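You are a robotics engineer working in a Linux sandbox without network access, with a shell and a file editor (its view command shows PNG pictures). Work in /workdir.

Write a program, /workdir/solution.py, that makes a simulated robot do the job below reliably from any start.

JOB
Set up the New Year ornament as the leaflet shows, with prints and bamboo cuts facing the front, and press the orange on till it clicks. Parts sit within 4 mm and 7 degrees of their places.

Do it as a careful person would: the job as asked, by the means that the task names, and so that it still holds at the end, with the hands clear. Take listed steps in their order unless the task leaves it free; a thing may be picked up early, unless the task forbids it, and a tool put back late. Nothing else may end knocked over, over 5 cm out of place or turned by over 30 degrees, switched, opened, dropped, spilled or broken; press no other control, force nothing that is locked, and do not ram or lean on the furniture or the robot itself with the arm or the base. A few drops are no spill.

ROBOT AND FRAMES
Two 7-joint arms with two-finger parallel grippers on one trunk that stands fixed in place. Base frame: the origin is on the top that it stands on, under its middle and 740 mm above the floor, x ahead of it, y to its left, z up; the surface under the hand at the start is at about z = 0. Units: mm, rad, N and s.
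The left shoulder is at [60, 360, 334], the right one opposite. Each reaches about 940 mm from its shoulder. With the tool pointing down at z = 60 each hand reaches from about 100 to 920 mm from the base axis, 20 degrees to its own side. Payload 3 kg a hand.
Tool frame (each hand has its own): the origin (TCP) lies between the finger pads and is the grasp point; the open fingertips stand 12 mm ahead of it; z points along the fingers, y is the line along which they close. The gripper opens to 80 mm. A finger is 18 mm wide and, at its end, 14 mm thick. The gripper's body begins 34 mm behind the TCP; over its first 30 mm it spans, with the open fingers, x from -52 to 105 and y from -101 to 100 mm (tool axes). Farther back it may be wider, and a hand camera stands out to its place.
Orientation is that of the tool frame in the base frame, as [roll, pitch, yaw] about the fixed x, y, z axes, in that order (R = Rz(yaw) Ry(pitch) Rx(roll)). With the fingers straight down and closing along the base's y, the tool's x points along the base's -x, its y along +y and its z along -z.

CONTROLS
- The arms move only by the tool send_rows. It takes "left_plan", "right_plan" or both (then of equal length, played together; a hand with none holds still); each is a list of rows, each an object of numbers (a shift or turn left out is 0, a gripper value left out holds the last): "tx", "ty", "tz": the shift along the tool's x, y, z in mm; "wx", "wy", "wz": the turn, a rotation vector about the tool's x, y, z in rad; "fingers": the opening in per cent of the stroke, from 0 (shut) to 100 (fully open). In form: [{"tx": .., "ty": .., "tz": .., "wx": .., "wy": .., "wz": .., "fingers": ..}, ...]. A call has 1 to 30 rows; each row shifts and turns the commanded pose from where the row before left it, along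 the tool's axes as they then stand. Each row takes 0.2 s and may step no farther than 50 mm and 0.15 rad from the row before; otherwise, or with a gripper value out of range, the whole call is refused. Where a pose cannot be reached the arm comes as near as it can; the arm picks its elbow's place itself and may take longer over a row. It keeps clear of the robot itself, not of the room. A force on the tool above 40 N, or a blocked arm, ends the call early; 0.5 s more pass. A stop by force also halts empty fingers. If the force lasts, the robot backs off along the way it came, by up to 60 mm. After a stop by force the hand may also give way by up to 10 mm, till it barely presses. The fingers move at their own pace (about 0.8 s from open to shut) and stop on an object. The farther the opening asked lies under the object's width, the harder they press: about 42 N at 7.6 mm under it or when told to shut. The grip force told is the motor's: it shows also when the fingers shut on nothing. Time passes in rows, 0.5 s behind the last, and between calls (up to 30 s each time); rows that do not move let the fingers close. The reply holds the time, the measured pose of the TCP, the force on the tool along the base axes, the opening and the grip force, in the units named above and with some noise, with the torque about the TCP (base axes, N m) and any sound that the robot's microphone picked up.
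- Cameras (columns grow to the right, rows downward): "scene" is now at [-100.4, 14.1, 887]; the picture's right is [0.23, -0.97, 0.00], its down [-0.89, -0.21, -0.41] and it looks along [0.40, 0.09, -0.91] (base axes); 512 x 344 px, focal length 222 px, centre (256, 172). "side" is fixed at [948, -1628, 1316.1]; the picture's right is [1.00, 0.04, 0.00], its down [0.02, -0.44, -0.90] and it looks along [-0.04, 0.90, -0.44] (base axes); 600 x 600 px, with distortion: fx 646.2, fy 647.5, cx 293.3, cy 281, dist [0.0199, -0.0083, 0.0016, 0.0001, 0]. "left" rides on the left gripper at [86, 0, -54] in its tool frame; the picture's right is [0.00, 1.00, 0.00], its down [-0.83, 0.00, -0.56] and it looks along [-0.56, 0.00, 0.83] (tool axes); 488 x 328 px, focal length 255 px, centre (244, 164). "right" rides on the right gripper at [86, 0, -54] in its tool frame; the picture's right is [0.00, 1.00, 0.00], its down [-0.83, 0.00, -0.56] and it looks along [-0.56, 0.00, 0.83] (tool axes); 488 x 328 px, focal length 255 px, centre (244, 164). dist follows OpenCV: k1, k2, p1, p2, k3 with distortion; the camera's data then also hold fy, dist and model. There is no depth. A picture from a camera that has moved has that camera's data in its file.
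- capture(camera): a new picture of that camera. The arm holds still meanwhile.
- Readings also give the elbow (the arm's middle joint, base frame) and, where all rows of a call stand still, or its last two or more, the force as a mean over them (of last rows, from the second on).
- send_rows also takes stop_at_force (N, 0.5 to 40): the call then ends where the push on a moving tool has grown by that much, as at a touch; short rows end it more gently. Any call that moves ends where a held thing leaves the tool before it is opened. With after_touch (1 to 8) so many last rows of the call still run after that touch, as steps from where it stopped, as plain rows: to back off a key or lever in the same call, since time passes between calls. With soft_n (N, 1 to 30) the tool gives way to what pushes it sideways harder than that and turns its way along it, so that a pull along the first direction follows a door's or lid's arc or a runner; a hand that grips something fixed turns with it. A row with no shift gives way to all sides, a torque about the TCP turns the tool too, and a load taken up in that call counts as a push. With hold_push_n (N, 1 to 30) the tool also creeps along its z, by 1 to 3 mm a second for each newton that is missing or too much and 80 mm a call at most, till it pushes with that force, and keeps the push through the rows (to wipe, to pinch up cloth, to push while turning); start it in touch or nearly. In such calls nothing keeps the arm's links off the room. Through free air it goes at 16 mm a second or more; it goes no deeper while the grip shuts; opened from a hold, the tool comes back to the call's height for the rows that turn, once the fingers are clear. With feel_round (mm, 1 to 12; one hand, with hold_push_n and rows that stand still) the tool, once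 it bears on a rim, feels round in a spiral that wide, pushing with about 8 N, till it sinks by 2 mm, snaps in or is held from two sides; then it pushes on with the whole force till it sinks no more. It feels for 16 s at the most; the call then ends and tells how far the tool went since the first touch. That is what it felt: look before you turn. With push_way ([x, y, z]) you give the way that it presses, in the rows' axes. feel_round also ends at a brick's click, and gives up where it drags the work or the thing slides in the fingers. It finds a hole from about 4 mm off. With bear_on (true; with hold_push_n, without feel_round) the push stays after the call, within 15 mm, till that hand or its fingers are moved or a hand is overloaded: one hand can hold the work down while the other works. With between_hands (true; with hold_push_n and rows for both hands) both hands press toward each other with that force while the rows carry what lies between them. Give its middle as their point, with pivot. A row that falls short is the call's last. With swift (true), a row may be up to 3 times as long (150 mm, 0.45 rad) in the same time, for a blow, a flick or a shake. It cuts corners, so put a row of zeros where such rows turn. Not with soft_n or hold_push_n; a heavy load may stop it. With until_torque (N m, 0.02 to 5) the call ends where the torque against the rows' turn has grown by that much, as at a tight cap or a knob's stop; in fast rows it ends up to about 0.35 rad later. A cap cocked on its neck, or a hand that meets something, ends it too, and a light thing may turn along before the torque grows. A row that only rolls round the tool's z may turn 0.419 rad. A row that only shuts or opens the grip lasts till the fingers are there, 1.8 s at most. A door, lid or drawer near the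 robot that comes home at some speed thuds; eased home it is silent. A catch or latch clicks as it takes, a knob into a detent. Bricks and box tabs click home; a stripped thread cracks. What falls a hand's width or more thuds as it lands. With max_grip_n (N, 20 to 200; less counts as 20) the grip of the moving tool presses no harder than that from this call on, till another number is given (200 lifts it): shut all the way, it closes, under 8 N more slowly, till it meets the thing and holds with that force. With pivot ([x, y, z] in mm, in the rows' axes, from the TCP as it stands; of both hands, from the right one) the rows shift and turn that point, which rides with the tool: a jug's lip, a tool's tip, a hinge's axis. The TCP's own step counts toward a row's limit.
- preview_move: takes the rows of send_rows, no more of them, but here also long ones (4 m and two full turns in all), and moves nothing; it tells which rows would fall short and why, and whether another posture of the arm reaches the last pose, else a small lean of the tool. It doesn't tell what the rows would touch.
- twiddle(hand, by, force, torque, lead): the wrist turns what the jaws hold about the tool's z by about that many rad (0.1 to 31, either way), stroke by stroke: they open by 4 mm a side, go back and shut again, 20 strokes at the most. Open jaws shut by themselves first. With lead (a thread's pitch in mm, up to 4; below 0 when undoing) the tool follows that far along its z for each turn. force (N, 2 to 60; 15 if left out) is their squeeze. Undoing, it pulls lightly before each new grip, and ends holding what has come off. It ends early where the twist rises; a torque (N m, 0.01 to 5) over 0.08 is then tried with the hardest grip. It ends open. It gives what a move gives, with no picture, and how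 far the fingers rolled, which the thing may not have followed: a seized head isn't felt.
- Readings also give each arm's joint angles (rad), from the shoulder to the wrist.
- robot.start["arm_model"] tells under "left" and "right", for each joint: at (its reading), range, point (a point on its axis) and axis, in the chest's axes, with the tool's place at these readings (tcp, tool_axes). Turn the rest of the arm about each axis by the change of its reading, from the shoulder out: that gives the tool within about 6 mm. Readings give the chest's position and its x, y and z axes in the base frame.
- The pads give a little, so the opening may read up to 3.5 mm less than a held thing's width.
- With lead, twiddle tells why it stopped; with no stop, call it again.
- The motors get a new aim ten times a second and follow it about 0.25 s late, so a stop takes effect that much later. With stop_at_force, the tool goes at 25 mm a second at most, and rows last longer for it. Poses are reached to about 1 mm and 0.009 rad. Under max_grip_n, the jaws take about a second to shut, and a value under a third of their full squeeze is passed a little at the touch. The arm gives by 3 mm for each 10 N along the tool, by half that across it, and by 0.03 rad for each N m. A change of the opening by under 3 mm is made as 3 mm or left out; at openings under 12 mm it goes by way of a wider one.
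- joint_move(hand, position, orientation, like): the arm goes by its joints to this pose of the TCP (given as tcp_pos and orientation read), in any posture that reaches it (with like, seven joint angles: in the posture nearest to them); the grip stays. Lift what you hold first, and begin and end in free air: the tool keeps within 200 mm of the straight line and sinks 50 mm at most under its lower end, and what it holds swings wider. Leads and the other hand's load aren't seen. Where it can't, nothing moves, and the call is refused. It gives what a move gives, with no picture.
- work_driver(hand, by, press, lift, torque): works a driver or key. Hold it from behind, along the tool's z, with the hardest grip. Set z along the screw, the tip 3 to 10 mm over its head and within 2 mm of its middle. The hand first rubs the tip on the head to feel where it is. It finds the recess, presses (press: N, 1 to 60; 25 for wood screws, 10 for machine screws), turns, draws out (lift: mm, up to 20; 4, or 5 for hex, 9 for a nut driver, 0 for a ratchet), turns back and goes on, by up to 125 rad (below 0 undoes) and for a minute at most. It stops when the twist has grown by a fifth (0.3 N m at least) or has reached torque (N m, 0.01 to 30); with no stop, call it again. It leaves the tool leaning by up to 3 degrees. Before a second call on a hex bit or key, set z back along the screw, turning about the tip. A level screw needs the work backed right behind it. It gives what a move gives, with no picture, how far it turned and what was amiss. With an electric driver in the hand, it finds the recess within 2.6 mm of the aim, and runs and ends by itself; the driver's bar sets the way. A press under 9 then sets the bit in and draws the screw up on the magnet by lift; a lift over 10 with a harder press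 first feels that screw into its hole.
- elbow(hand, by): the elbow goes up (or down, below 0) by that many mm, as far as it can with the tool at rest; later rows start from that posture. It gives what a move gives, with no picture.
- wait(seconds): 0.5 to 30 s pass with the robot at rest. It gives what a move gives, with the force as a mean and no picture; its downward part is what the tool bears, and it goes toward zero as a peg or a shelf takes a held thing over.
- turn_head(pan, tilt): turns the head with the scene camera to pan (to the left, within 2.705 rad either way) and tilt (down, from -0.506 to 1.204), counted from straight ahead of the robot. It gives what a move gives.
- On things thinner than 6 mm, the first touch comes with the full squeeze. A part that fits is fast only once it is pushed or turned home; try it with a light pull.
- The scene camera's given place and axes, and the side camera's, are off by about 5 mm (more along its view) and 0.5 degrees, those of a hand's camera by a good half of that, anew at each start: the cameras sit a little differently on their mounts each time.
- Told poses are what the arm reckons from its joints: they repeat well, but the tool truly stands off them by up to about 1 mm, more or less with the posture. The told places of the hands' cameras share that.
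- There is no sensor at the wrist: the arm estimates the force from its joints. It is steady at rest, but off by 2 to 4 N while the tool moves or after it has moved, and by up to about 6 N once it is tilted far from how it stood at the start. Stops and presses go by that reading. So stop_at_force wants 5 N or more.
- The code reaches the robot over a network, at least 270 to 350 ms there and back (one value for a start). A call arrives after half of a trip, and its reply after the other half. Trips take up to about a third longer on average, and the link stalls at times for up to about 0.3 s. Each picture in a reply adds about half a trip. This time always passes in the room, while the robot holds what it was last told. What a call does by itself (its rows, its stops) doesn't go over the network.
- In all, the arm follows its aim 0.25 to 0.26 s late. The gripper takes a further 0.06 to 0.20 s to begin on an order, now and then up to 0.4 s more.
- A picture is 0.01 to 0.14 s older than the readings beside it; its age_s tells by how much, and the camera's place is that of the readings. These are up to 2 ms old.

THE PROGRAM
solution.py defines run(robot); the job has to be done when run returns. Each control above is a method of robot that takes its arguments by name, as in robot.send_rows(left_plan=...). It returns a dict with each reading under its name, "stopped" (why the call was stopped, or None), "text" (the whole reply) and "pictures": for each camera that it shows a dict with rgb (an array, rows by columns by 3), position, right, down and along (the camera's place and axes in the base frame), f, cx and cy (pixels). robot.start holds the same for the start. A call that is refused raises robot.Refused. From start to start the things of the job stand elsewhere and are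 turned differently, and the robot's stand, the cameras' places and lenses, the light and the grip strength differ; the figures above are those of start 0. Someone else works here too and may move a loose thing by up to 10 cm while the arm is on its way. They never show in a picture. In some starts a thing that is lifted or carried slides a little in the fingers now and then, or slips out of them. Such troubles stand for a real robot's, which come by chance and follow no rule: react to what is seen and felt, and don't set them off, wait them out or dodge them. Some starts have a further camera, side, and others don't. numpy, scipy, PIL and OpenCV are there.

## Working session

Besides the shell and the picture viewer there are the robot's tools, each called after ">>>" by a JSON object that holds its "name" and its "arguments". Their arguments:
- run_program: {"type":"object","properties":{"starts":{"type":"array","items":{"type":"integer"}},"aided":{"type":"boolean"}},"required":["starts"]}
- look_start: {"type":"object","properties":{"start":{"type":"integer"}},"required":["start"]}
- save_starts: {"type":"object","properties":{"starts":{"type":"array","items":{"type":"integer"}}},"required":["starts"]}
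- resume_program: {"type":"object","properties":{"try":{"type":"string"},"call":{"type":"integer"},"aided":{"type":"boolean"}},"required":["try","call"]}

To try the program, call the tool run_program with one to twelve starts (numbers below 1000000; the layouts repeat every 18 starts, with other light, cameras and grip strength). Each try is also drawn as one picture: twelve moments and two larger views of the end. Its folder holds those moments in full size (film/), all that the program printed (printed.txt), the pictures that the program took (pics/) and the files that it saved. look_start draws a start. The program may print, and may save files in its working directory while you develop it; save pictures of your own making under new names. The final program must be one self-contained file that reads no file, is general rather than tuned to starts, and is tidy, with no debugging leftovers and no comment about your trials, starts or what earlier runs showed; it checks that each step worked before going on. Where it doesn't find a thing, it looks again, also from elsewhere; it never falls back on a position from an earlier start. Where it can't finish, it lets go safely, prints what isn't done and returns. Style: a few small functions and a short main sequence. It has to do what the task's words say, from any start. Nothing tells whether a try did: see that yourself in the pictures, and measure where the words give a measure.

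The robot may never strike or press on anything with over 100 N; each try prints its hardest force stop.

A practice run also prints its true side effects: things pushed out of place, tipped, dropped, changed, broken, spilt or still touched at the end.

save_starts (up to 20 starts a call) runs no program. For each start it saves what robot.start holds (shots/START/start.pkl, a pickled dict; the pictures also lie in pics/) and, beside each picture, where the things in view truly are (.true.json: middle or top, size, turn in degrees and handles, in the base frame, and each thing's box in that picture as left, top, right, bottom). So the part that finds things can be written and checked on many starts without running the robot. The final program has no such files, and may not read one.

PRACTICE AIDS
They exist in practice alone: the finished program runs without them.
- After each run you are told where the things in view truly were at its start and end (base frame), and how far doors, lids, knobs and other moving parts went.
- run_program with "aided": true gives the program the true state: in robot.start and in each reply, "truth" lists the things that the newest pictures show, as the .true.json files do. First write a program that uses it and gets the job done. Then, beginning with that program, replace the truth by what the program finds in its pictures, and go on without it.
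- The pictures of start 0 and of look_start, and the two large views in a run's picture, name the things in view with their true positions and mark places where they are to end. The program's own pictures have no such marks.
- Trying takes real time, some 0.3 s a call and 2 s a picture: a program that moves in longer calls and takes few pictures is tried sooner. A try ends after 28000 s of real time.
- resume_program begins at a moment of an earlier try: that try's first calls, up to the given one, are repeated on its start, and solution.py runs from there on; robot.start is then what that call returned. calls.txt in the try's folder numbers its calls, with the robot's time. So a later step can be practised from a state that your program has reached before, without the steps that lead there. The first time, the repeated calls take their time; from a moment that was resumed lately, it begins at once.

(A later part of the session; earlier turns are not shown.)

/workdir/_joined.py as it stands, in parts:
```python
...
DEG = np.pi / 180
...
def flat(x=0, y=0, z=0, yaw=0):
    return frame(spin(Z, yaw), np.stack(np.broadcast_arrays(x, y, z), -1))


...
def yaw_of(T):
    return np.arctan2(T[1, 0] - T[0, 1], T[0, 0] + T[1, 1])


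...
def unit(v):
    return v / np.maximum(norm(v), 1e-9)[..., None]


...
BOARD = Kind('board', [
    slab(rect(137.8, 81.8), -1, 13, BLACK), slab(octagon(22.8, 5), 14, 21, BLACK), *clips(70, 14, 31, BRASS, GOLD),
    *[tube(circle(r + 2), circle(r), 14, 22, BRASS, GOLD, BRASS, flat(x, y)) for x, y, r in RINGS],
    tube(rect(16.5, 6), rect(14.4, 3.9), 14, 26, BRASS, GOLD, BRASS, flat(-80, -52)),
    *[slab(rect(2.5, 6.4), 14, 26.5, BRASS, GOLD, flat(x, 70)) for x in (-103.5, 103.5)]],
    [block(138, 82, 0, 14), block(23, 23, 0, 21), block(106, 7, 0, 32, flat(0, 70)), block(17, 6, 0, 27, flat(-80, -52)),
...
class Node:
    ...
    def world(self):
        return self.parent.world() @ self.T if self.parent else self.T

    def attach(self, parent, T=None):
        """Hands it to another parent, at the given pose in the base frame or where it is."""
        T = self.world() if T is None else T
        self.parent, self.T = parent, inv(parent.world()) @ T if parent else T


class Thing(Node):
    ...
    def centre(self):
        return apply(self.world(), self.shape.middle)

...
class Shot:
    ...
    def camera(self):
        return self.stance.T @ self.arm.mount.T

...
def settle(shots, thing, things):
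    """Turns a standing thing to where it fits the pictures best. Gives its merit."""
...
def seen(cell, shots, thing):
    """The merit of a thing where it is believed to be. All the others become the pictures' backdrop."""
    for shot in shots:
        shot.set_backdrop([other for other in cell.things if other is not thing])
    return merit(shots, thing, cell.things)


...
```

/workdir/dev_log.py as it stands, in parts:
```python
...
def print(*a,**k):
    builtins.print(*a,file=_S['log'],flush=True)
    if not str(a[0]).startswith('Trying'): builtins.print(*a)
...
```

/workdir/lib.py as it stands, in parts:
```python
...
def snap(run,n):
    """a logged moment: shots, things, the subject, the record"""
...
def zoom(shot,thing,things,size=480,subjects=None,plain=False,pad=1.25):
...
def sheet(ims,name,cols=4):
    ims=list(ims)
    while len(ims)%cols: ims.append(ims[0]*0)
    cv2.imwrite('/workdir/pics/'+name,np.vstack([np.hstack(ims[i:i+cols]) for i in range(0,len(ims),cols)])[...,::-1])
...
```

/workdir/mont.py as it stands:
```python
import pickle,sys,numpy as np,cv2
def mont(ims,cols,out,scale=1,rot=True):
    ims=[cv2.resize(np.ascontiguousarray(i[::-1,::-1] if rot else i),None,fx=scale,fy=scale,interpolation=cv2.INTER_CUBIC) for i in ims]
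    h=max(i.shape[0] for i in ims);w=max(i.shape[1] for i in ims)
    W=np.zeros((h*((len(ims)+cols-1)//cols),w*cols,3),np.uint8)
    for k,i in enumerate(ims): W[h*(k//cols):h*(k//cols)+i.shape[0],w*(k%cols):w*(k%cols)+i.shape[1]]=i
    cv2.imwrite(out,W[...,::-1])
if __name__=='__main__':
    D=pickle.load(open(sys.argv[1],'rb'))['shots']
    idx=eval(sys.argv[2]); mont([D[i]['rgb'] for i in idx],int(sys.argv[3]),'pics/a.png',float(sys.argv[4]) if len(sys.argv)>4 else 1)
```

```bash
cd /workdir && cat src/d_vision.py
```

```text
# ---------------------------------------------------------------- pictures

def tint(rgb):
    """Brightness and two hues, in units of their usual scatter."""
    r, g, b = np.moveaxis(np.log(np.maximum(np.float32(rgb), 0) + 14), -1, 0)
    hues = 4 * np.arcsinh(7.5 * (r - g) - 0.67), 3.5 * np.arcsinh(5.3 * b - 2.65 * (r + g) + 1.33)
    return np.stack([1.6 * (r + g + b), *hues], -1)


def agreement(a, b):
    """Log likelihood that two tints are of one colour."""
    return np.maximum(-dot(a - b, a - b) / 2, -4)


class Shot:
    """A picture from a hand's camera, with the robot's balls as they then stood and the table's edges."""

    def __init__(self, arm, picture, robot_balls, table):
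        self.arm, self.stance, self.balls, self.table = arm, arm.stance, robot_balls, table
        self.f, self.centre = picture['f'], np.array([picture['cx'], picture['cy']]) - 0.5
        self.image = cv2.GaussianBlur(picture['rgb'].astype(np.float32), (0, 0), 0.5)
        self.size = np.array(self.image.shape[1::-1])

    def balance(self):
        """Scales the colours so that the table looks the same in every camera and light."""
        self.image /= self.arm.gain
        self.tint = tint(self.image)

    def exposed(self, colours):
        """Colours as this camera can show them."""
        return np.minimum(colours, 253 / self.arm.gain)

    def pad_colour(self):
        """The colour of the open fingers' pads, which stay dark where the table is overexposed."""
        pads = grid((7, 9, 11), (-49, -47, -45, 45, 47, 49), (3, 5, 7))
        u, v = self.pixels(apply(inv(self.arm.mount.T), pads)).astype(int).T
        return np.median(self.image[v, u], 0)

    def camera(self):
        return self.stance.T @ self.arm.mount.T

    def view(self, thing):
        return inv(self.camera()) @ thing.world()

    def pixels(self, points):
        return points[..., :2] / np.maximum(points[..., 2:], 1) * self.f + self.centre

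    def rays(self, pixels):
        return np.c_[(pixels - self.centre) / self.f, np.ones(len(pixels))]

    def within(self, pixels):
        return ((pixels > 3) & (pixels < self.size - 4)).all(-1)

    def trace(self, rays, things):
        """Depth and colour of what each ray meets; NaN where the colour is not known."""
        camera, along = self.camera(), unit(rays)
        depth = -camera[2, 3] / np.minimum(rays @ camera[2, :3], -1e-3)
        spot = apply(camera, rays * depth[:, None])
        colour = np.where(on_table(self.table, spot)[:, None], TABLE, np.nan)
        for thing in things:
            view, shape = self.view(thing), thing.shape
            near = np.flatnonzero(norm(np.cross(along, apply(view, shape.middle))) < shape.radius)
            if len(near):
                faces = apply(view, shape.faces.reshape(-1, 3)).reshape(-1, 3, 3)
                front = np.flatnonzero(dot(shape.normals @ view[:3, :3].T, faces[:, 0]) < -1e-3)
                which, nearness = cast(faces[front], rays[near])
                hit = nearness * depth[near] > 1
                met = front[which[hit]]
                depth[near[hit]] = 1 / nearness[hit]
                colour[near[hit]] = shape.lit(met, shape.normals[met] @ thing.world()[2, :3])
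        spheres = carried(inv(camera), self.balls)
        spheres = spheres[(norm(spheres[:, :3]) > spheres[:, 3] + 30) & (spheres[:, 2] > 0)].astype(np.float32)
        ahead = along.astype(np.float32) @ spheres[:, :3].T
        inside = (spheres[:, 3] + 1.5) ** 2 - dot(spheres[:, :3], spheres[:, :3]) + ahead ** 2
        robot = np.where((inside > 0) & (ahead > 0), ahead - np.sqrt(abs(inside)), np.inf).min(1) * along[:, 2]
        colour[robot < depth] = np.nan
        return np.minimum(depth, robot), colour

    def outline(self, thing, things):
        """Points on the edges that a thing should show, their directions, and the colour steps across them."""
        view, shape = self.view(thing), thing.shape
        ends = apply(view, shape.ends.reshape(-1, 3)).reshape(-1, 2, 3)
        facing = dot(shape.sides @ view[:3, :3].T, ends.mean(1)[:, None]) < 0
        edges = np.flatnonzero(facing.any(1) & shape.marked | (facing[:, 0] != facing[:, 1]))
        lengths = norm(ends[edges, 1] - ends[edges, 0]) / np.maximum(ends[edges, :, 2].mean(1), 80) * self.f
        run, step = np.r_[0, np.cumsum(lengths)], max(2, lengths.sum() / 1200)
        marks = np.arange(step / 2, run[-1], step)
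        k = np.searchsorted(run, marks) - 1
        first, way = shape.ends[edges[k], 0], np.diff(shape.ends[edges[k]], axis=1)[:, 0]
        points, way = first + way * ((marks - run[k]) / lengths[k])[:, None], unit(way)
        seen, pixels, normals = self.project(thing, points, way)
        keep = self.within(pixels) & (seen[:, 2] > 25)
        points, way, seen, pixels, normals = (a[keep] for a in (points, way, seen, pixels, normals))
        depth, colour = self.trace(self.rays(np.vstack([pixels + k * normals for k in (0, -0.7, 0.7)])), things)
        keep, (_, before, after) = np.split(depth, 3)[0] > seen[:, 2] - 0.6, np.split(self.exposed(colour), 3)
        return points[keep], way[keep], (after - before)[keep]

    def project(self, thing, points, way):
        """Edge points in the camera's frame, their pixels, and the edges' normals in the picture."""
        view = self.view(thing)
        seen, pixels = apply(view, points), self.pixels(apply(view, points))
        return seen, pixels, unit(self.pixels(apply(view, points + 0.1 * way)) - pixels) @ [[0, -1], [1, 0]]

    def seek(self, pixels, normals, steps, reach, lenience=0.45):
        """How far along each normal the picture has an edge, and how clearly (0 to 1).

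        An edge with other colours than expected, as beside a shadow, counts by the share `lenience`."""
        s, rows = np.arange(-np.ceil(reach) - 1, np.ceil(reach) + 1.1, 0.5), np.arange(len(pixels))
        line, side = pixels[:, None] + normals[:, None] * s[:, None], (normals @ [[0, 1], [-1, 0]])[:, None]
        profile = sum(cv2.remap(self.image, np.float32(line + k * side), None, cv2.INTER_CUBIC) for k in (-1, 0, 1)) / 3
        slope, s = profile[:, 2:] - profile[:, :-2], s[2:-2]
        expected = np.maximum(dot(slope, unit(steps)[:, None]), lenience * norm(slope))
        answer = np.where(norm(steps)[:, None] > 45, expected, norm(slope))
        left, middle, right = answer[:, :-2], answer[:, 1:-1], answer[:, 2:]
        peaks = np.where((middle >= left) & (middle > right), middle, 0) * np.exp(-(s / reach) ** 2 / 2)
        best = peaks.argmax(1)
        a, b, c, strength = left[rows, best], middle[rows, best], right[rows, best], peaks[rows, best]
        offset = s[best] + np.clip((a - c) / np.minimum(a - 2 * b + c, -1e-6), -1, 1) / 4
        return offset, np.clip(strength / 25, 0, 1) * (strength > 4)

    def edge_match(self, thing, things, poses):
        """For each pose near the thing's present one, how well its edges would lie on those in the picture."""
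        points, way, steps = (a[::2] for a in self.outline(thing, things))
        if not len(points):
            return np.zeros(len(poses))
        normals, soft = self.project(thing, points, way)[2], cv2.GaussianBlur(self.image, (0, 0), 1.2)
        pixels = self.pixels(apply(inv(self.camera()) @ poses, points))
        before, after = (cv2.remap(soft, np.float32(pixels + k * normals), None, cv2.INTER_LINEAR) for k in (-1.5, 1.5))
        answer = np.where(norm(steps) > 45, dot(after - before, unit(steps)), norm(after - before) / 2)
        return (np.clip(answer, 0, 25) * self.within(pixels)).sum(1) / (len(points) + 40)

    def bare_table(self):
        """The points of the table's plane that nothing of the robot hides, and their colours."""
        pixels = grid(*(range(8, n - 8, 6) for n in self.size))
        depth, colour = self.trace(self.rays(pixels), [])
        free = ~np.isnan(colour[:, 0])
        u, v = pixels[free].astype(int).T
        return apply(self.camera(), self.rays(pixels[free]) * depth[free, None]), cv2.blur(self.image, (7, 7))[v, u]

    def set_backdrop(self, things):
        """Notes for each pixel how near the known things are, and how well they explain its colour."""
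        columns, rows = self.size // 4
        depth, colour = self.trace(self.rays(grid(range(rows), range(columns))[:, ::-1] * 4 + 1.5), things)
        self.depth, colour = (cv2.resize(np.float32(a).reshape(rows, columns, -1), tuple(self.size.tolist()),
                                         interpolation=cv2.INTER_NEAREST) for a in (depth, colour))
        fits = [agreement(self.tint, tint(self.exposed(colour * k))) - abs(k - 1) for k in (1.15, 1, 0.8, 0.62)]
        self.explained = np.nan_to_num(np.max(fits, 0), nan=-0.5)

    def strangeness(self, points):
        """How badly the backdrop explains the pixels around the points (0 to 4); NaN where they are out of view."""
        seen = apply(inv(self.camera()), points)
        pixels = self.pixels(seen)
        u, v = np.clip(pixels, 0, self.size - 1).astype(int).T
        in_view = self.within(pixels) & (seen[:, 2] > 25) & (seen[:, 2] < self.depth[v, u] + 6)
        return np.where(in_view, -cv2.blur(self.explained, (9, 9))[v, u], np.nan)

    def likeness(self, kind, poses, dots):
        """For each pose, how much better the thing explains the colours than the backdrop, and its area in view."""
        shape, views = kind.shape, np.float32(inv(self.camera()) @ poses)
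        score, area = np.zeros((2, len(poses)))
        middle = apply(views, shape.middle)
        which = np.flatnonzero((abs(middle[:, :2]) < middle[:, 2:] * self.size / 2 / self.f + shape.radius).all(1))
        normals = shape.normals[shape.dot_faces[:dots]]
        tints = tint(self.exposed(shape.lit(shape.dot_faces[:dots], np.linspace(-1, 1, 21)[:, None])))
        for part in np.array_split(which, len(which) * dots // 200000 + 1):
            eyes, points = inv(views[part])[:, :3, 3], apply(views[part], np.float32(shape.dots[:dots]))
            pixels, depth = self.pixels(points), np.maximum(points[..., 2], 60)
            u, v = np.moveaxis(np.clip(pixels + 0.5, 0, self.size - 1).astype(int), -1, 0)
            shown = shape.shown[((eyes - shape.middle) @ shape.SIDES.T).argmax(1), :dots] & self.within(pixels)
            shown &= (depth > 60) & (depth < self.depth[v, u] + 6)
            facing = np.maximum(eyes @ normals.T - dot(normals, shape.dots[:dots]), 0)
            facing *= facing > 0.2 * depth  # a glancing view shows reflections
            weight = shown * facing * shape.area / dots * self.f ** 2 / (depth * depth * depth)
            expected = tints[(poses[part, 2, :3] @ normals.T * 10 + 10.5).astype(int), np.arange(dots)]
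            gain = agreement(self.tint[v, u], expected) - self.explained[v, u]
            score[part], area[part] = (weight * gain).sum(1), weight.sum(1)
        return score, area


def on_table(table, points):
    return (points[:, :2] @ table[:, :2].T + table[:, 2] < 0).all(1)


def leeway(shift, turn, lift=None, tilt=None):
    """How far a fit may move a node (one sigma, in mm and degrees), along and about its own axes."""
    lift, tilt = lift or shift, tilt or turn
    return np.array([shift, shift, lift, tilt * DEG, tilt * DEG, turn * DEG])


def fit(shots, subjects, things, loose, reaches=(4, 3, 2, 1.5, 1.5)):
    """Adjusts the loose nodes (node: leeway) till the subjects' edges lie on those in the pictures."""
    nodes, outlines = list(loose), {}
    before, sigma = [inv(node.T) for node in nodes], np.concatenate(list(loose.values()))
    for turn, reach in enumerate(reaches):
        slopes, offsets, weights = [np.zeros((0, len(sigma)))], [[]], [[]]
        for shot, thing in itertools.product(shots, subjects):
            if turn == 0 or reaches[turn - 1] > 3:
                outlines[shot, thing] = shot.outline(thing, things)
            points, way, steps = outlines[shot, thing]
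            if not len(points):
                continue
            seen, pixels, normals = shot.project(thing, points, way)
            offset, weight = shot.seek(pixels, normals, steps, reach)
            pull = np.c_[normals, -dot(normals, seen[:, :2]) / seen[:, 2]] * shot.f / seen[:, 2:]
            slope = np.zeros((len(points), len(nodes), 6))
            for sign, chain in ((1, thing.chain()), (-1, (shot.stance, shot.arm.mount))):
                T = inv(shot.camera())
                for node in chain:
                    T = T @ node.T
                    if node in loose:
                        levers = np.cross(seen - T[:3, 3], pull)
                        slope[:, nodes.index(node)] += sign * np.c_[pull @ T[:3, :3], levers @ T[:3, :3]]
            slopes.append(slope.reshape(len(points), -1))
            offsets.append(offset)
            weights.append(weight * 80 / (80 + weight.sum()))  # a mesh's flaws are common to all its points
        J, offset, weight = map(np.concatenate, (slopes, offsets, weights))
        moved, change = np.concatenate([twist(T @ node.T) for T, node in zip(before, nodes)]), np.zeros(len(sigma))
        for scale in reach / np.array([1.5, 2, 3, 4, 4]):
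            W = J.T * weight / (1 + ((offset - J @ change) / scale) ** 2)
            change = np.linalg.solve(W @ J + np.diag(sigma ** -2), W @ offset - moved / sigma ** 2)
        for node, step in zip(nodes, change.reshape(-1, 2, 3)):
            node.T = node.T @ pose(*step)


def support(shots, subjects, things):
    """The share of the subjects' strong edges that the pictures show within a pixel, and their number."""
    found = expected = 0
    for shot, thing in itertools.product(shots, subjects):
        points, way, steps = shot.outline(thing, things)
        strong = norm(steps) > 45
        if strong.any():
            _, pixels, normals = shot.project(thing, points[strong], way[strong])
            offset, weight = shot.seek(pixels, normals, steps[strong], 1.5, lenience=0)
            found, expected = found + ((abs(offset) < 1) & (weight > 0.2)).sum(), expected + strong.sum()
    return found / max(expected, 1), expected
```

```bash
cd /workdir && export OMP_NUM_THREADS=1 OPENBLAS_NUM_THREADS=1 && cat > t78.py <<'E'
from lib import *
ims=[]
for n in (128,130,132,135):
    shots,things,thing,D=snap('026_start90',n)
    for s in shots: ims.append(zoom(s,thing,things,size=400,pad=1.6))
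sheet(ims,'a.png',4)
E
python t78.py
```

```text
(no output)
```

View /workdir/pics/a.png

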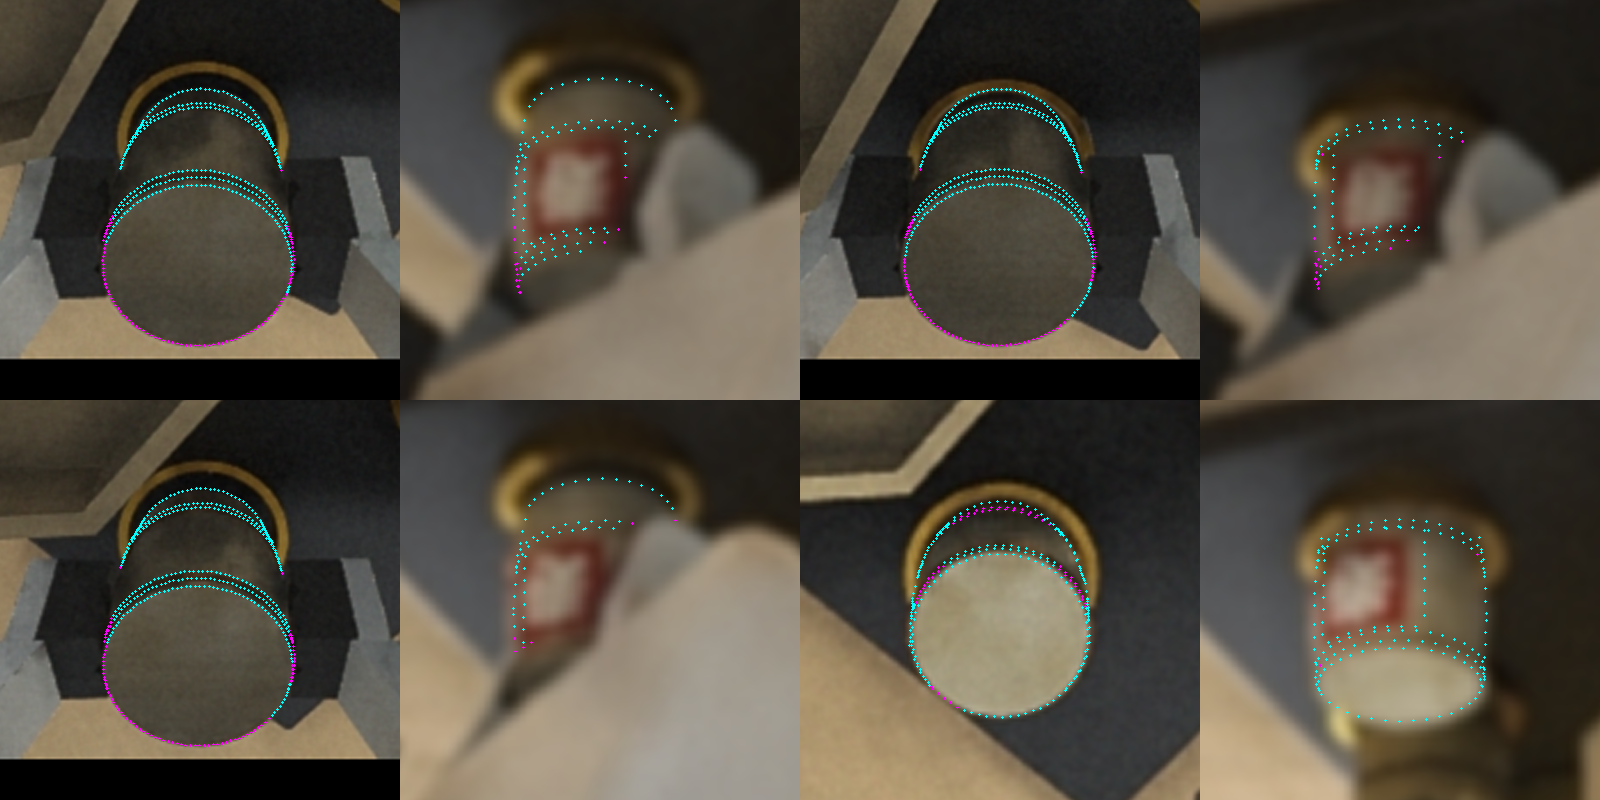

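```bash
cd /workdir && export OMP_NUM_THREADS=1 OPENBLAS_NUM_THREADS=1 && grep -h "barrel watch" runs/02[0-9]*/log.txt | awk -F'slip' '{print $2}' | tr -d '[]' | awk '{r=($4*$4+$6*$6)^.5; if (r>2) n++; t++} END {print n, t}'; for f in runs/02[0-9]*/log.txt; do grep "barrel watch" $f | awk -v f=$f -F'slip' '{s=$2; gsub(/[][]/," ",s); split(s,a," "); if ((a[4]^2+a[6]^2)^.5>2) print f, $0}' | cut -c1-200; done; cat > t79.py <<'E'
from lib import *
import re
ims=[]
for f in sorted(glob.glob('runs/026*/log.txt'))[:12]:
    ns=[int(l.split()[0]) for l in open(f) if 'barrel study' in l]
    shots,things,thing,D=snap(f.split('/')[1],ns[-1])
    ims.append(zoom(shots[-1],thing,things,size=400,pad=1.1))
sheet(ims,'a.png',4)
E
python t79.py
```

```text
4 176
runs/026_start90/log.txt 130 c733 t1872 barrel watch merit 0.41 r0.56/320 l0.32/76 miss [ 1.3 -0.3  0.7  9.8]  slip [-1.3  0.1  0.7 -3.4 -0.5  9.2]
runs/026_start90/log.txt 131 c738 t1880 barrel watch merit 0.55 r0.68/329 l0.43/60 miss [ 2.1 13.2  1.   1.6]  slip [ 0.9  0.1 -0.4 -3.8  0.5 10.5]
runs/026_start90/log.txt 132 c742 t1887 barrel watch merit 0.55 r0.67/329 l0.55/56 miss [ 0.2 12.1  0.1  0.2]  slip [ 0.9  0.1 -0.4 -3.8  0.5 10.5]
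runs/026_start90/log.txt 134 c747 t1901 barrel watch merit 0.45 r0.55/322 l0.49/45 miss [ 1.6 -0.6  0.8  0.7]  slip [-0.6  0.1  0.3 -3.6 -0.3  9.8]
```

View /workdir/pics/a.png

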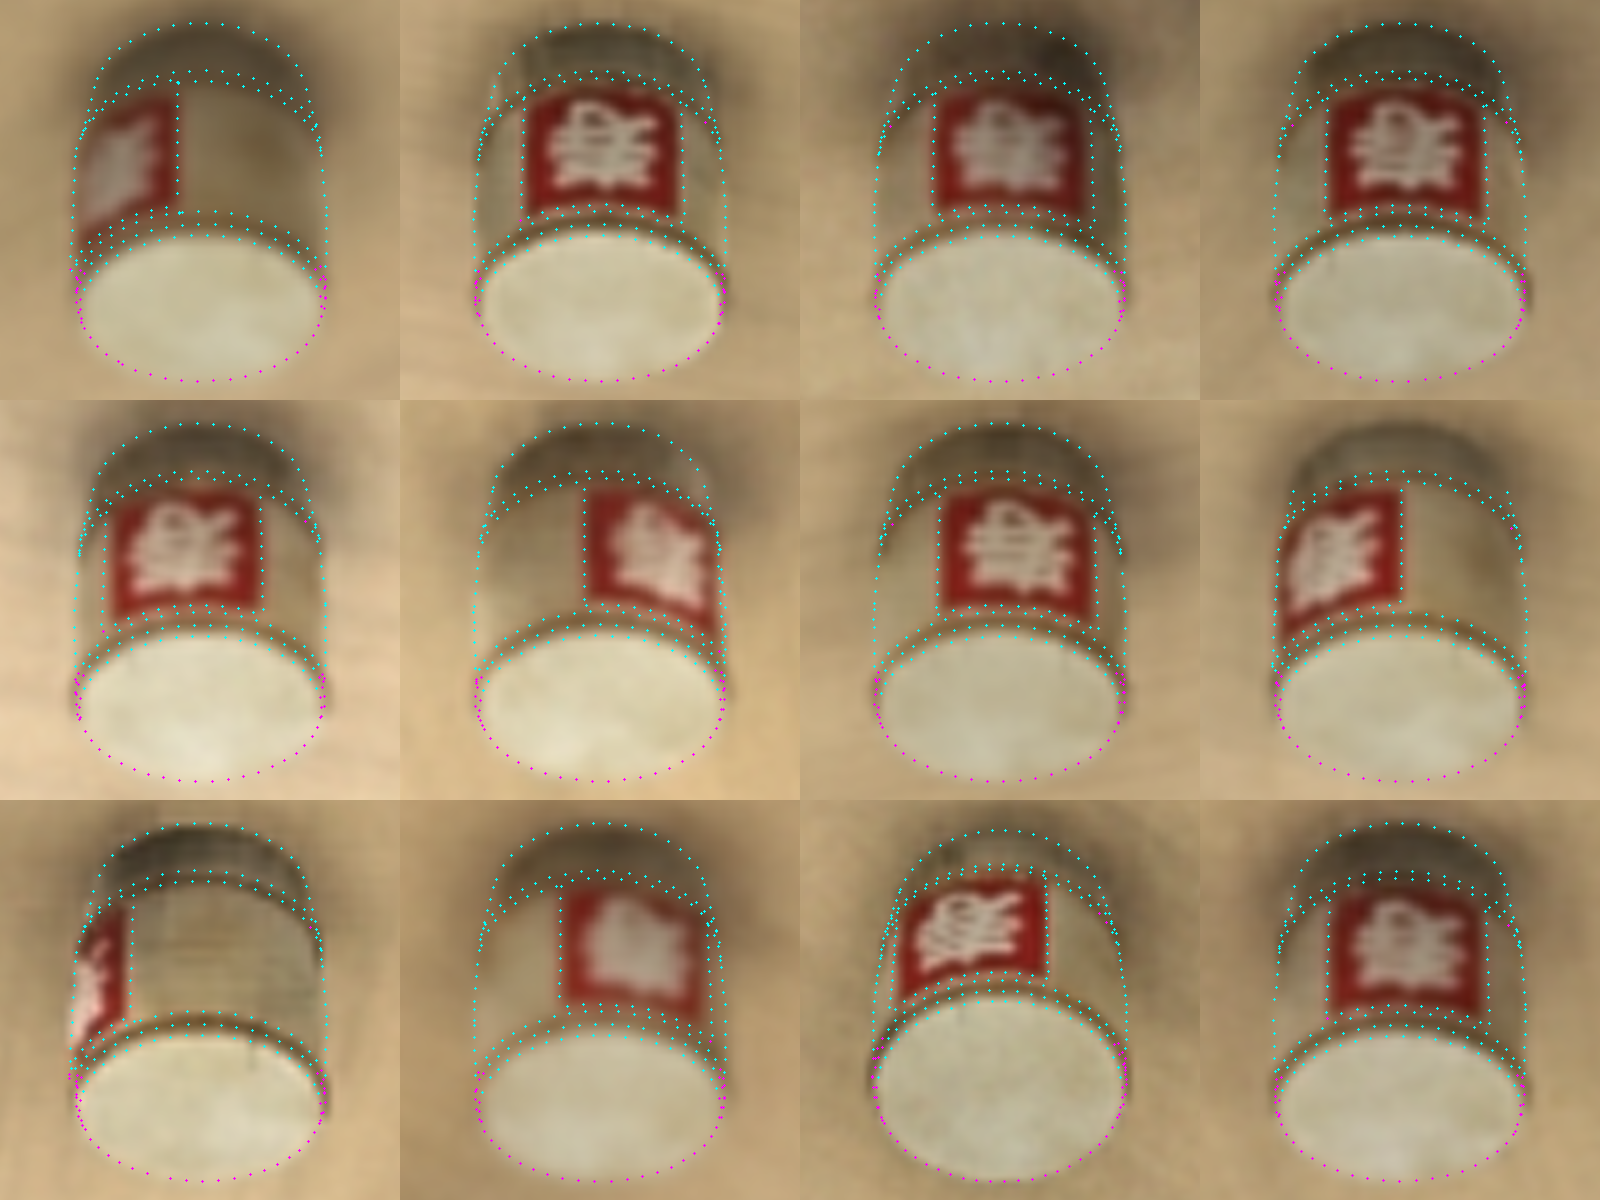

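```bash
cd /workdir && export OMP_NUM_THREADS=1 OPENBLAS_NUM_THREADS=1 && for k in tray bamboo; do for f in runs/02[0-9]*/log.txt; do grep "$k watch" $f | awk -v f=$f -F'slip' '{s=$2; gsub(/[][]/," ",s); split(s,a," "); if ((a[4]^2+a[6]^2)^.5>2.5) print f, $0}' | cut -c1-200 | head -3; done; done; cat > t80.py <<'E'
from lib import *
class C: pass
def cell_of(things):
    c=C(); c.things=things; c.board=[t for t in things if t.kind is BOARD][0]; return c
def test(run,n,turns=(-12,-8,0,8,12),f=None):
    out=[]
    for d in turns:
        shots,things,thing,D=snap(run,n); cell=cell_of(things); thing.attach(things[D['base']]); y0=yaw_of(thing.T)
        thing.T=thing.T@flat(yaw=d*DEG); m=(f or S.measure)(cell,shots,thing); out.append(yaw_of(thing.T)/DEG)
    return np.array(out),m,len(shots)
if __name__=='__main__':
  for f in sorted(glob.glob('runs/02[56]*/log.txt')):
    ns=[int(l.split()[0]) for l in open(f) if 'barrel verify' in l]
    if ns: print(f[5:16],*test(f.split('/')[1],ns[-1]),flush=True)
E
python t80.py; cat o1.txt
```

```text
runs/023_start12/log.txt 269 c1987 t5136 bamboo watch merit 1.24 r0.97/179 miss [  1.1 101.4   0.9   2.6] err [-0.1 -0.9 -0.4] yaw -1 tilt 1/1 slip [ 0.1  0.  -0.1  2.8  1.1 -3.4]
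runs/023_start12/log.txt 270 c1997 t5162 bamboo watch merit 1.15 r0.96/210 l0.79/95 miss [ 0.5 49.8  0.1  0.1] err [ 0.5 -0.6  0.1] yaw -1 tilt 0/0 slip [ 0.1  0.  -0.1  2.8  1.1 -3.4]
runs/023_start12/log.txt 271 c2001 t5171 bamboo watch merit 1.15 r0.96/189 l0.82/85 miss [ 0.5 33.8  0.1  0.1] err [ 0.5 -0.6  0.1] yaw -1 tilt 0/0 slip [ 0.1  0.  -0.1  2.8  1.1 -3.4]
runs/025_start61/log.txt 123 c854 t2420 bamboo watch merit -0.09 l0.28/245 miss [  2.4 103.    1.9   7.5]  slip [ 1.8 -0.2 -0.3 -5.4  1.9  4.8]
runs/025_start61/log.txt 133 c976 t2649 bamboo watch merit 1.32 l0.97/258 miss [  2.4 105.5   1.5   8.4]  slip [ 0.4  0.   1.2  4.   0.1 -4.8]
runs/025_start61/log.txt 134 c988 t2683 bamboo watch merit 1.14 l0.92/275 r0.92/160 miss [ 0.2 50.   0.1  0.3]  slip [ 0.5  0.   1.1  4.   0.1 -4.8]
runs/025_start72/log.txt 122 c739 t2137 bamboo watch merit 0.74 r0.78/281 l1.00/6 miss [ 3.  32.2  0.7  2.2]  slip [ 0.1 -0.  -0.   2.1  0.7  1.7]
runs/025_start72/log.txt 123 c743 t2146 bamboo watch merit 0.70 r0.73/295 l0.67/3 miss [ 0.1 32.8  0.1  0.4]  slip [ 0.1 -0.  -0.   2.1  0.7  1.7]
runs/025_start72/log.txt 125 c748 t2161 bamboo watch merit 0.65 r0.80/283 l0.40/5 miss [0.7 1.1 0.1 0.3]  slip [-0.6 -0.   0.3  2.2  0.7  1.8]
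025_start58 [-11.38  -4.55   0.44   7.5   11.87] 1.0982905982905984 2
025_start60 [-11.02  -4.     0.59   7.62  12.58] 1.1386575523048668 2
025_start61 [-12.23  -7.87  -0.32   7.77  11.76] 1.3 2
025_start63 [-12.95  -4.77  -0.57   6.44  10.94] 1.1335282651072125 2
025_start64 [-9.37 -2.72  1.76  7.35 12.82] 1.102189781021898 2
025_start66 [-12.23  -7.41   0.18   7.13  11.7 ] 1.1382536382536381 2
025_start68 [-12.28  -8.23  -0.04   7.14  11.32] 1.1640000000000001 2
025_start69 [-11.76  -7.63  -0.     7.21  11.88] 1.1551724137931034 2
025_start71 [-11.82  -7.82   0.04   8.03  11.88] 1.111260053619303 2
025_start72 [-11.88  -4.48   0.02   6.93  11.2 ] 1.1550387596899225 2
025_start77 [-11.76  -7.72  -0.53   7.3   12.38] 1.2346368715083798 2
026_start73 [-11.8   -7.49   0.26   8.32  12.19] 1.0128004424465655 2
026_start75 [-11.03  -6.51   1.31   7.97  12.84] 1.1948717948717948 2
026_start79 [-11.94  -7.64   0.16   8.27  12.48] 1.1957928802588995 2
026_start80 [-10.76  -6.44   1.3    8.29  13.28] 1.2272727272727273 2
026_start83 [-11.02  -5.01   0.93   7.52  11.84] 1.165871121718377 2
026_start84 [-13.04  -8.36  -1.     6.66  11.2 ] 1.09656652360515 2
026_start85 [-11.39  -5.25   0.74   6.53  11.34] 1.1026365348399247 2
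026_start88 [-12.39  -4.55   0.31   6.29   9.71] 1.1411657559198543 2
026_start89 [-10.62  -2.26   0.8    3.97  12.65] 1.0354592406755403 2
026_start90 [-10.73  -6.87   0.86  10.14  13.17] 1.2131979695431472 2
026_start92 [-11.77  -4.98  -0.07   6.13   9.84] 1.1715328467153285 2
layout 14
    bamboo cost 13.7 extra 6.2 own 77 32 balk 0.2
   barrel aside to [400. 120.]
    plaque cost 15.1 extra 8.8 own 59 41 balk 0.4
   417 moves, 64 s
layout 3
   None shift from [419.  36.] 2 to [397.35  48.5 ] 2 force [0. 0. 0.]
    tray cost 16.8 extra 4.5 own 76 37 balk 0.1
    bamboo cost 19.3 extra 12.9 own 302 269 balk 0.0
   343 moves, 48 s
layout 7
   None shift from [166. 121.] -84 to [306. 121.] -84 force [0. 0. 0.]
    tray cost 19.8 extra 6.1 own 174 112 balk 0.0
    tub cost 11.9 extra 5.8 own 286 261 balk 0.0
Trying another view, as no clear way.
    plaque cost 10.9 extra 5.1 own 140 144 balk 0.0
   371 moves, 68 s
layout 5
    bamboo cost 12.6 extra 5.7 own 364 363 balk 0.0
   barrel aside to [400. 240.]
   399 moves, 62 s
layout 0
   None shift from [237. 103.] 134 to [249.5   81.35] 109 force [0. 0. 0.]
    bamboo cost 22.7 extra 15.7 own 309 284 balk 0.0
   bamboo aside to [440. 200.]
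   392 moves, 112 s
layout 11
   None shift from [240. 138.] -171 to [265. 138.] -146 force [0. 0. 0.]
    tray cost 22.3 extra 8.6 own 104 66 balk 0.0
    bamboo cost 14.5 extra 7.2 own 120 110 balk 0.0
   barrel aside to [600. -80.]
   392 moves, 86 s
layout 12
   None shift from [254. -71.] -6 to [292.11 -49.  ] -18 force [0. 0. 0.]
   bamboo aside to [360. 160.]
   405 moves, 119 s
layout 17
    bamboo cost 13.6 extra 6.1 own 374 368 balk 0.0
```

```bash
cd /workdir && export OMP_NUM_THREADS=1 OPENBLAS_NUM_THREADS=1 && cat > t79.py <<'E'
from lib import *
ims=[]
for f in sorted(glob.glob('runs/02[56]*/log.txt'))[:20]:
    ns=[int(l.split()[0]) for l in open(f) if 'barrel verify' in l]
    if not ns: continue
    shots,things,thing,D=snap(f.split('/')[1],ns[-1])
    for s in shots: ims.append(zoom(s,thing,things,size=200,pad=1.1,plain=True))
sheet(ims,'a.png',8)
E
python t79.py
```

```text
(no output)
```

View /workdir/pics/a.png

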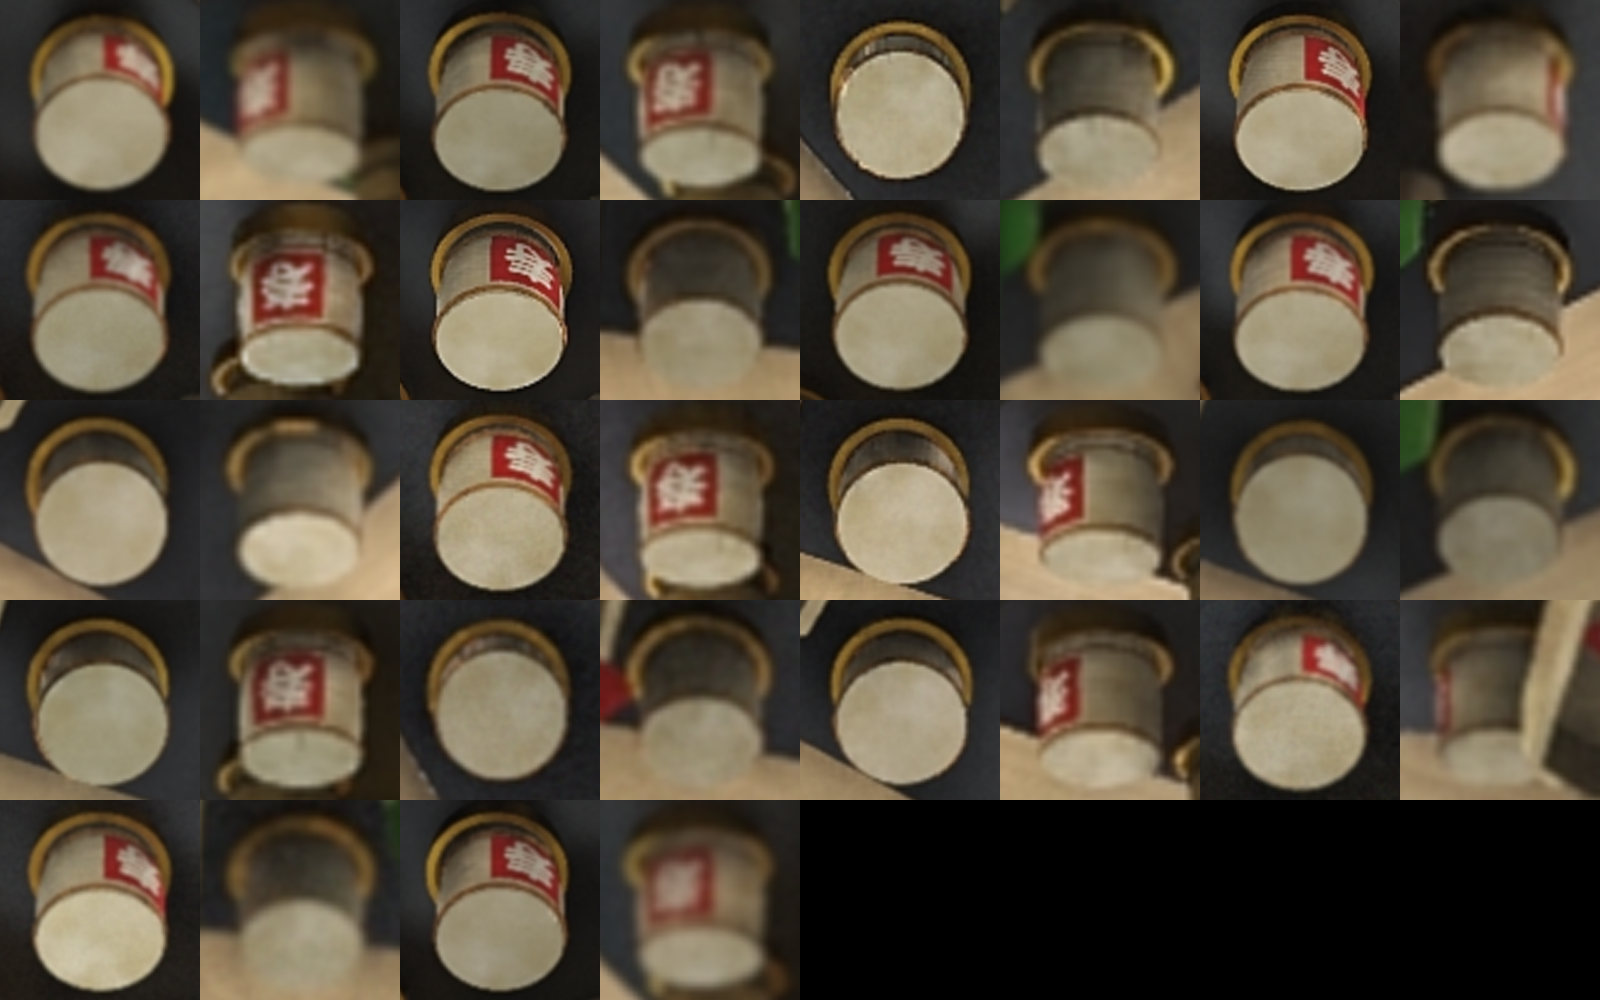

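```bash
cd /workdir && export OMP_NUM_THREADS=1 OPENBLAS_NUM_THREADS=1 && cat o1.txt | tail -12; cat > t81.py <<'E'
from t80 import *
for f in sorted(glob.glob('runs/02[56]*/log.txt')):
    ns=[int(l.split()[0]) for l in open(f) if 'barrel verify' in l]
    if not ns: continue
    shots,things,thing,D=snap(f.split('/')[1],ns[-1]); cell=cell_of(things); thing.attach(things[D['base']]); T0=thing.T.copy(); out=[]
    for s in shots:
        facing=unit((s.camera()[:3,3]-thing.centre())*[1,1,0])@thing.world()[:3,1]
        if facing<-0.5:
            thing.T=T0.copy(); a=seen(cell,[s],thing); m=settle([s],thing,things); out.append('facing %.2f seen %.2f merit %.2f yaw %.1f pos %s'%(facing,a,m,yaw_of(thing.T)/DEG,thing.T[:2,3]-[80,-50]))
    print(f[5:16],' | '.join(out),flush=True)
E
python t81.py
```

```text
   None shift from [254. -71.] -6 to [292.11 -49.  ] -18 force [0. 0. 0.]
   bamboo aside to [360. 160.]
   405 moves, 119 s
layout 17
    bamboo cost 13.6 extra 6.1 own 374 368 balk 0.0
   355 moves, 53 s
layout 16
    tray cost 21.1 extra 7.2 own 63 46 balk 0.1
   359 moves, 40 s
layout 8
    barrel cost 7.9 extra 3.2 own 56 42 balk 0.2
   351 moves, 43 s
025_start58 facing -0.76 seen 1.12 merit 1.08 yaw 0.6 pos [ 0.67 -0.04] | facing -0.72 seen 1.01 merit 0.98 yaw 4.0 pos [ 0.71 -0.38]
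025_start60 facing -0.88 seen 1.14 merit 1.16 yaw 0.6 pos [-0.24  0.15] | facing -0.91 seen 1.12 merit 1.16 yaw -131.9 pos [-0.04 -0.24]
025_start61 
025_start63 facing -0.76 seen 1.18 merit 1.21 yaw -0.6 pos [0.23 0.  ]
025_start64 facing -0.87 seen 1.09 merit 1.12 yaw 1.2 pos [ 0.06 -0.33] | facing -0.98 seen 1.10 merit 1.13 yaw 161.4 pos [-0.02 -0.7 ]
025_start66 facing -0.88 seen 1.20 merit 1.20 yaw 0.3 pos [0.16 0.44]
025_start68 facing -0.96 seen 1.17 merit 1.15 yaw -0.4 pos [-0.07 -0.19]
025_start69 facing -0.87 seen 1.19 merit 1.19 yaw 0.1 pos [0.43 0.47]
025_start71 
025_start72 facing -0.87 seen 1.18 merit 1.18 yaw -0.1 pos [ 0.55 -0.09] | facing -0.95 seen 1.14 merit 1.14 yaw 3.4 pos [0.59 0.21]
025_start77 facing -0.60 seen 1.18 merit 1.22 yaw 120.5 pos [0.76 0.05]
026_start73 
026_start75 facing -0.97 seen 1.15 merit 1.15 yaw -149.5 pos [0.51 0.61]
026_start79 
026_start80 facing -0.56 seen 1.15 merit 1.16 yaw 2.1 pos [ 0.   -0.15]
026_start83 facing -0.78 seen 1.20 merit 1.18 yaw -0.1 pos [ 0.5  -0.23]
026_start84 facing -0.77 seen 1.13 merit 1.15 yaw -0.7 pos [-0.11 -0.18]
026_start85 facing -0.87 seen 1.19 merit 1.19 yaw 0.6 pos [-0.62 -0.33] | facing -0.93 seen 0.96 merit 0.97 yaw -133.7 pos [-0.49 -0.24]
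026_start88 facing -0.87 seen 1.19 merit 1.20 yaw 0.1 pos [0.44 0.25] | facing -1.00 seen 0.97 merit 0.99 yaw 153.7 pos [0.64 0.63]
026_start89 facing -0.87 seen 1.11 merit 1.11 yaw 0.5 pos [-0.26  0.41]
026_start90 facing -0.93 seen 0.85 merit 1.03 yaw 143.9 pos [1.51 1.55]
026_start92 facing -0.94 seen 1.19 merit 1.16 yaw -110.9 pos [0.29 0.21]
```

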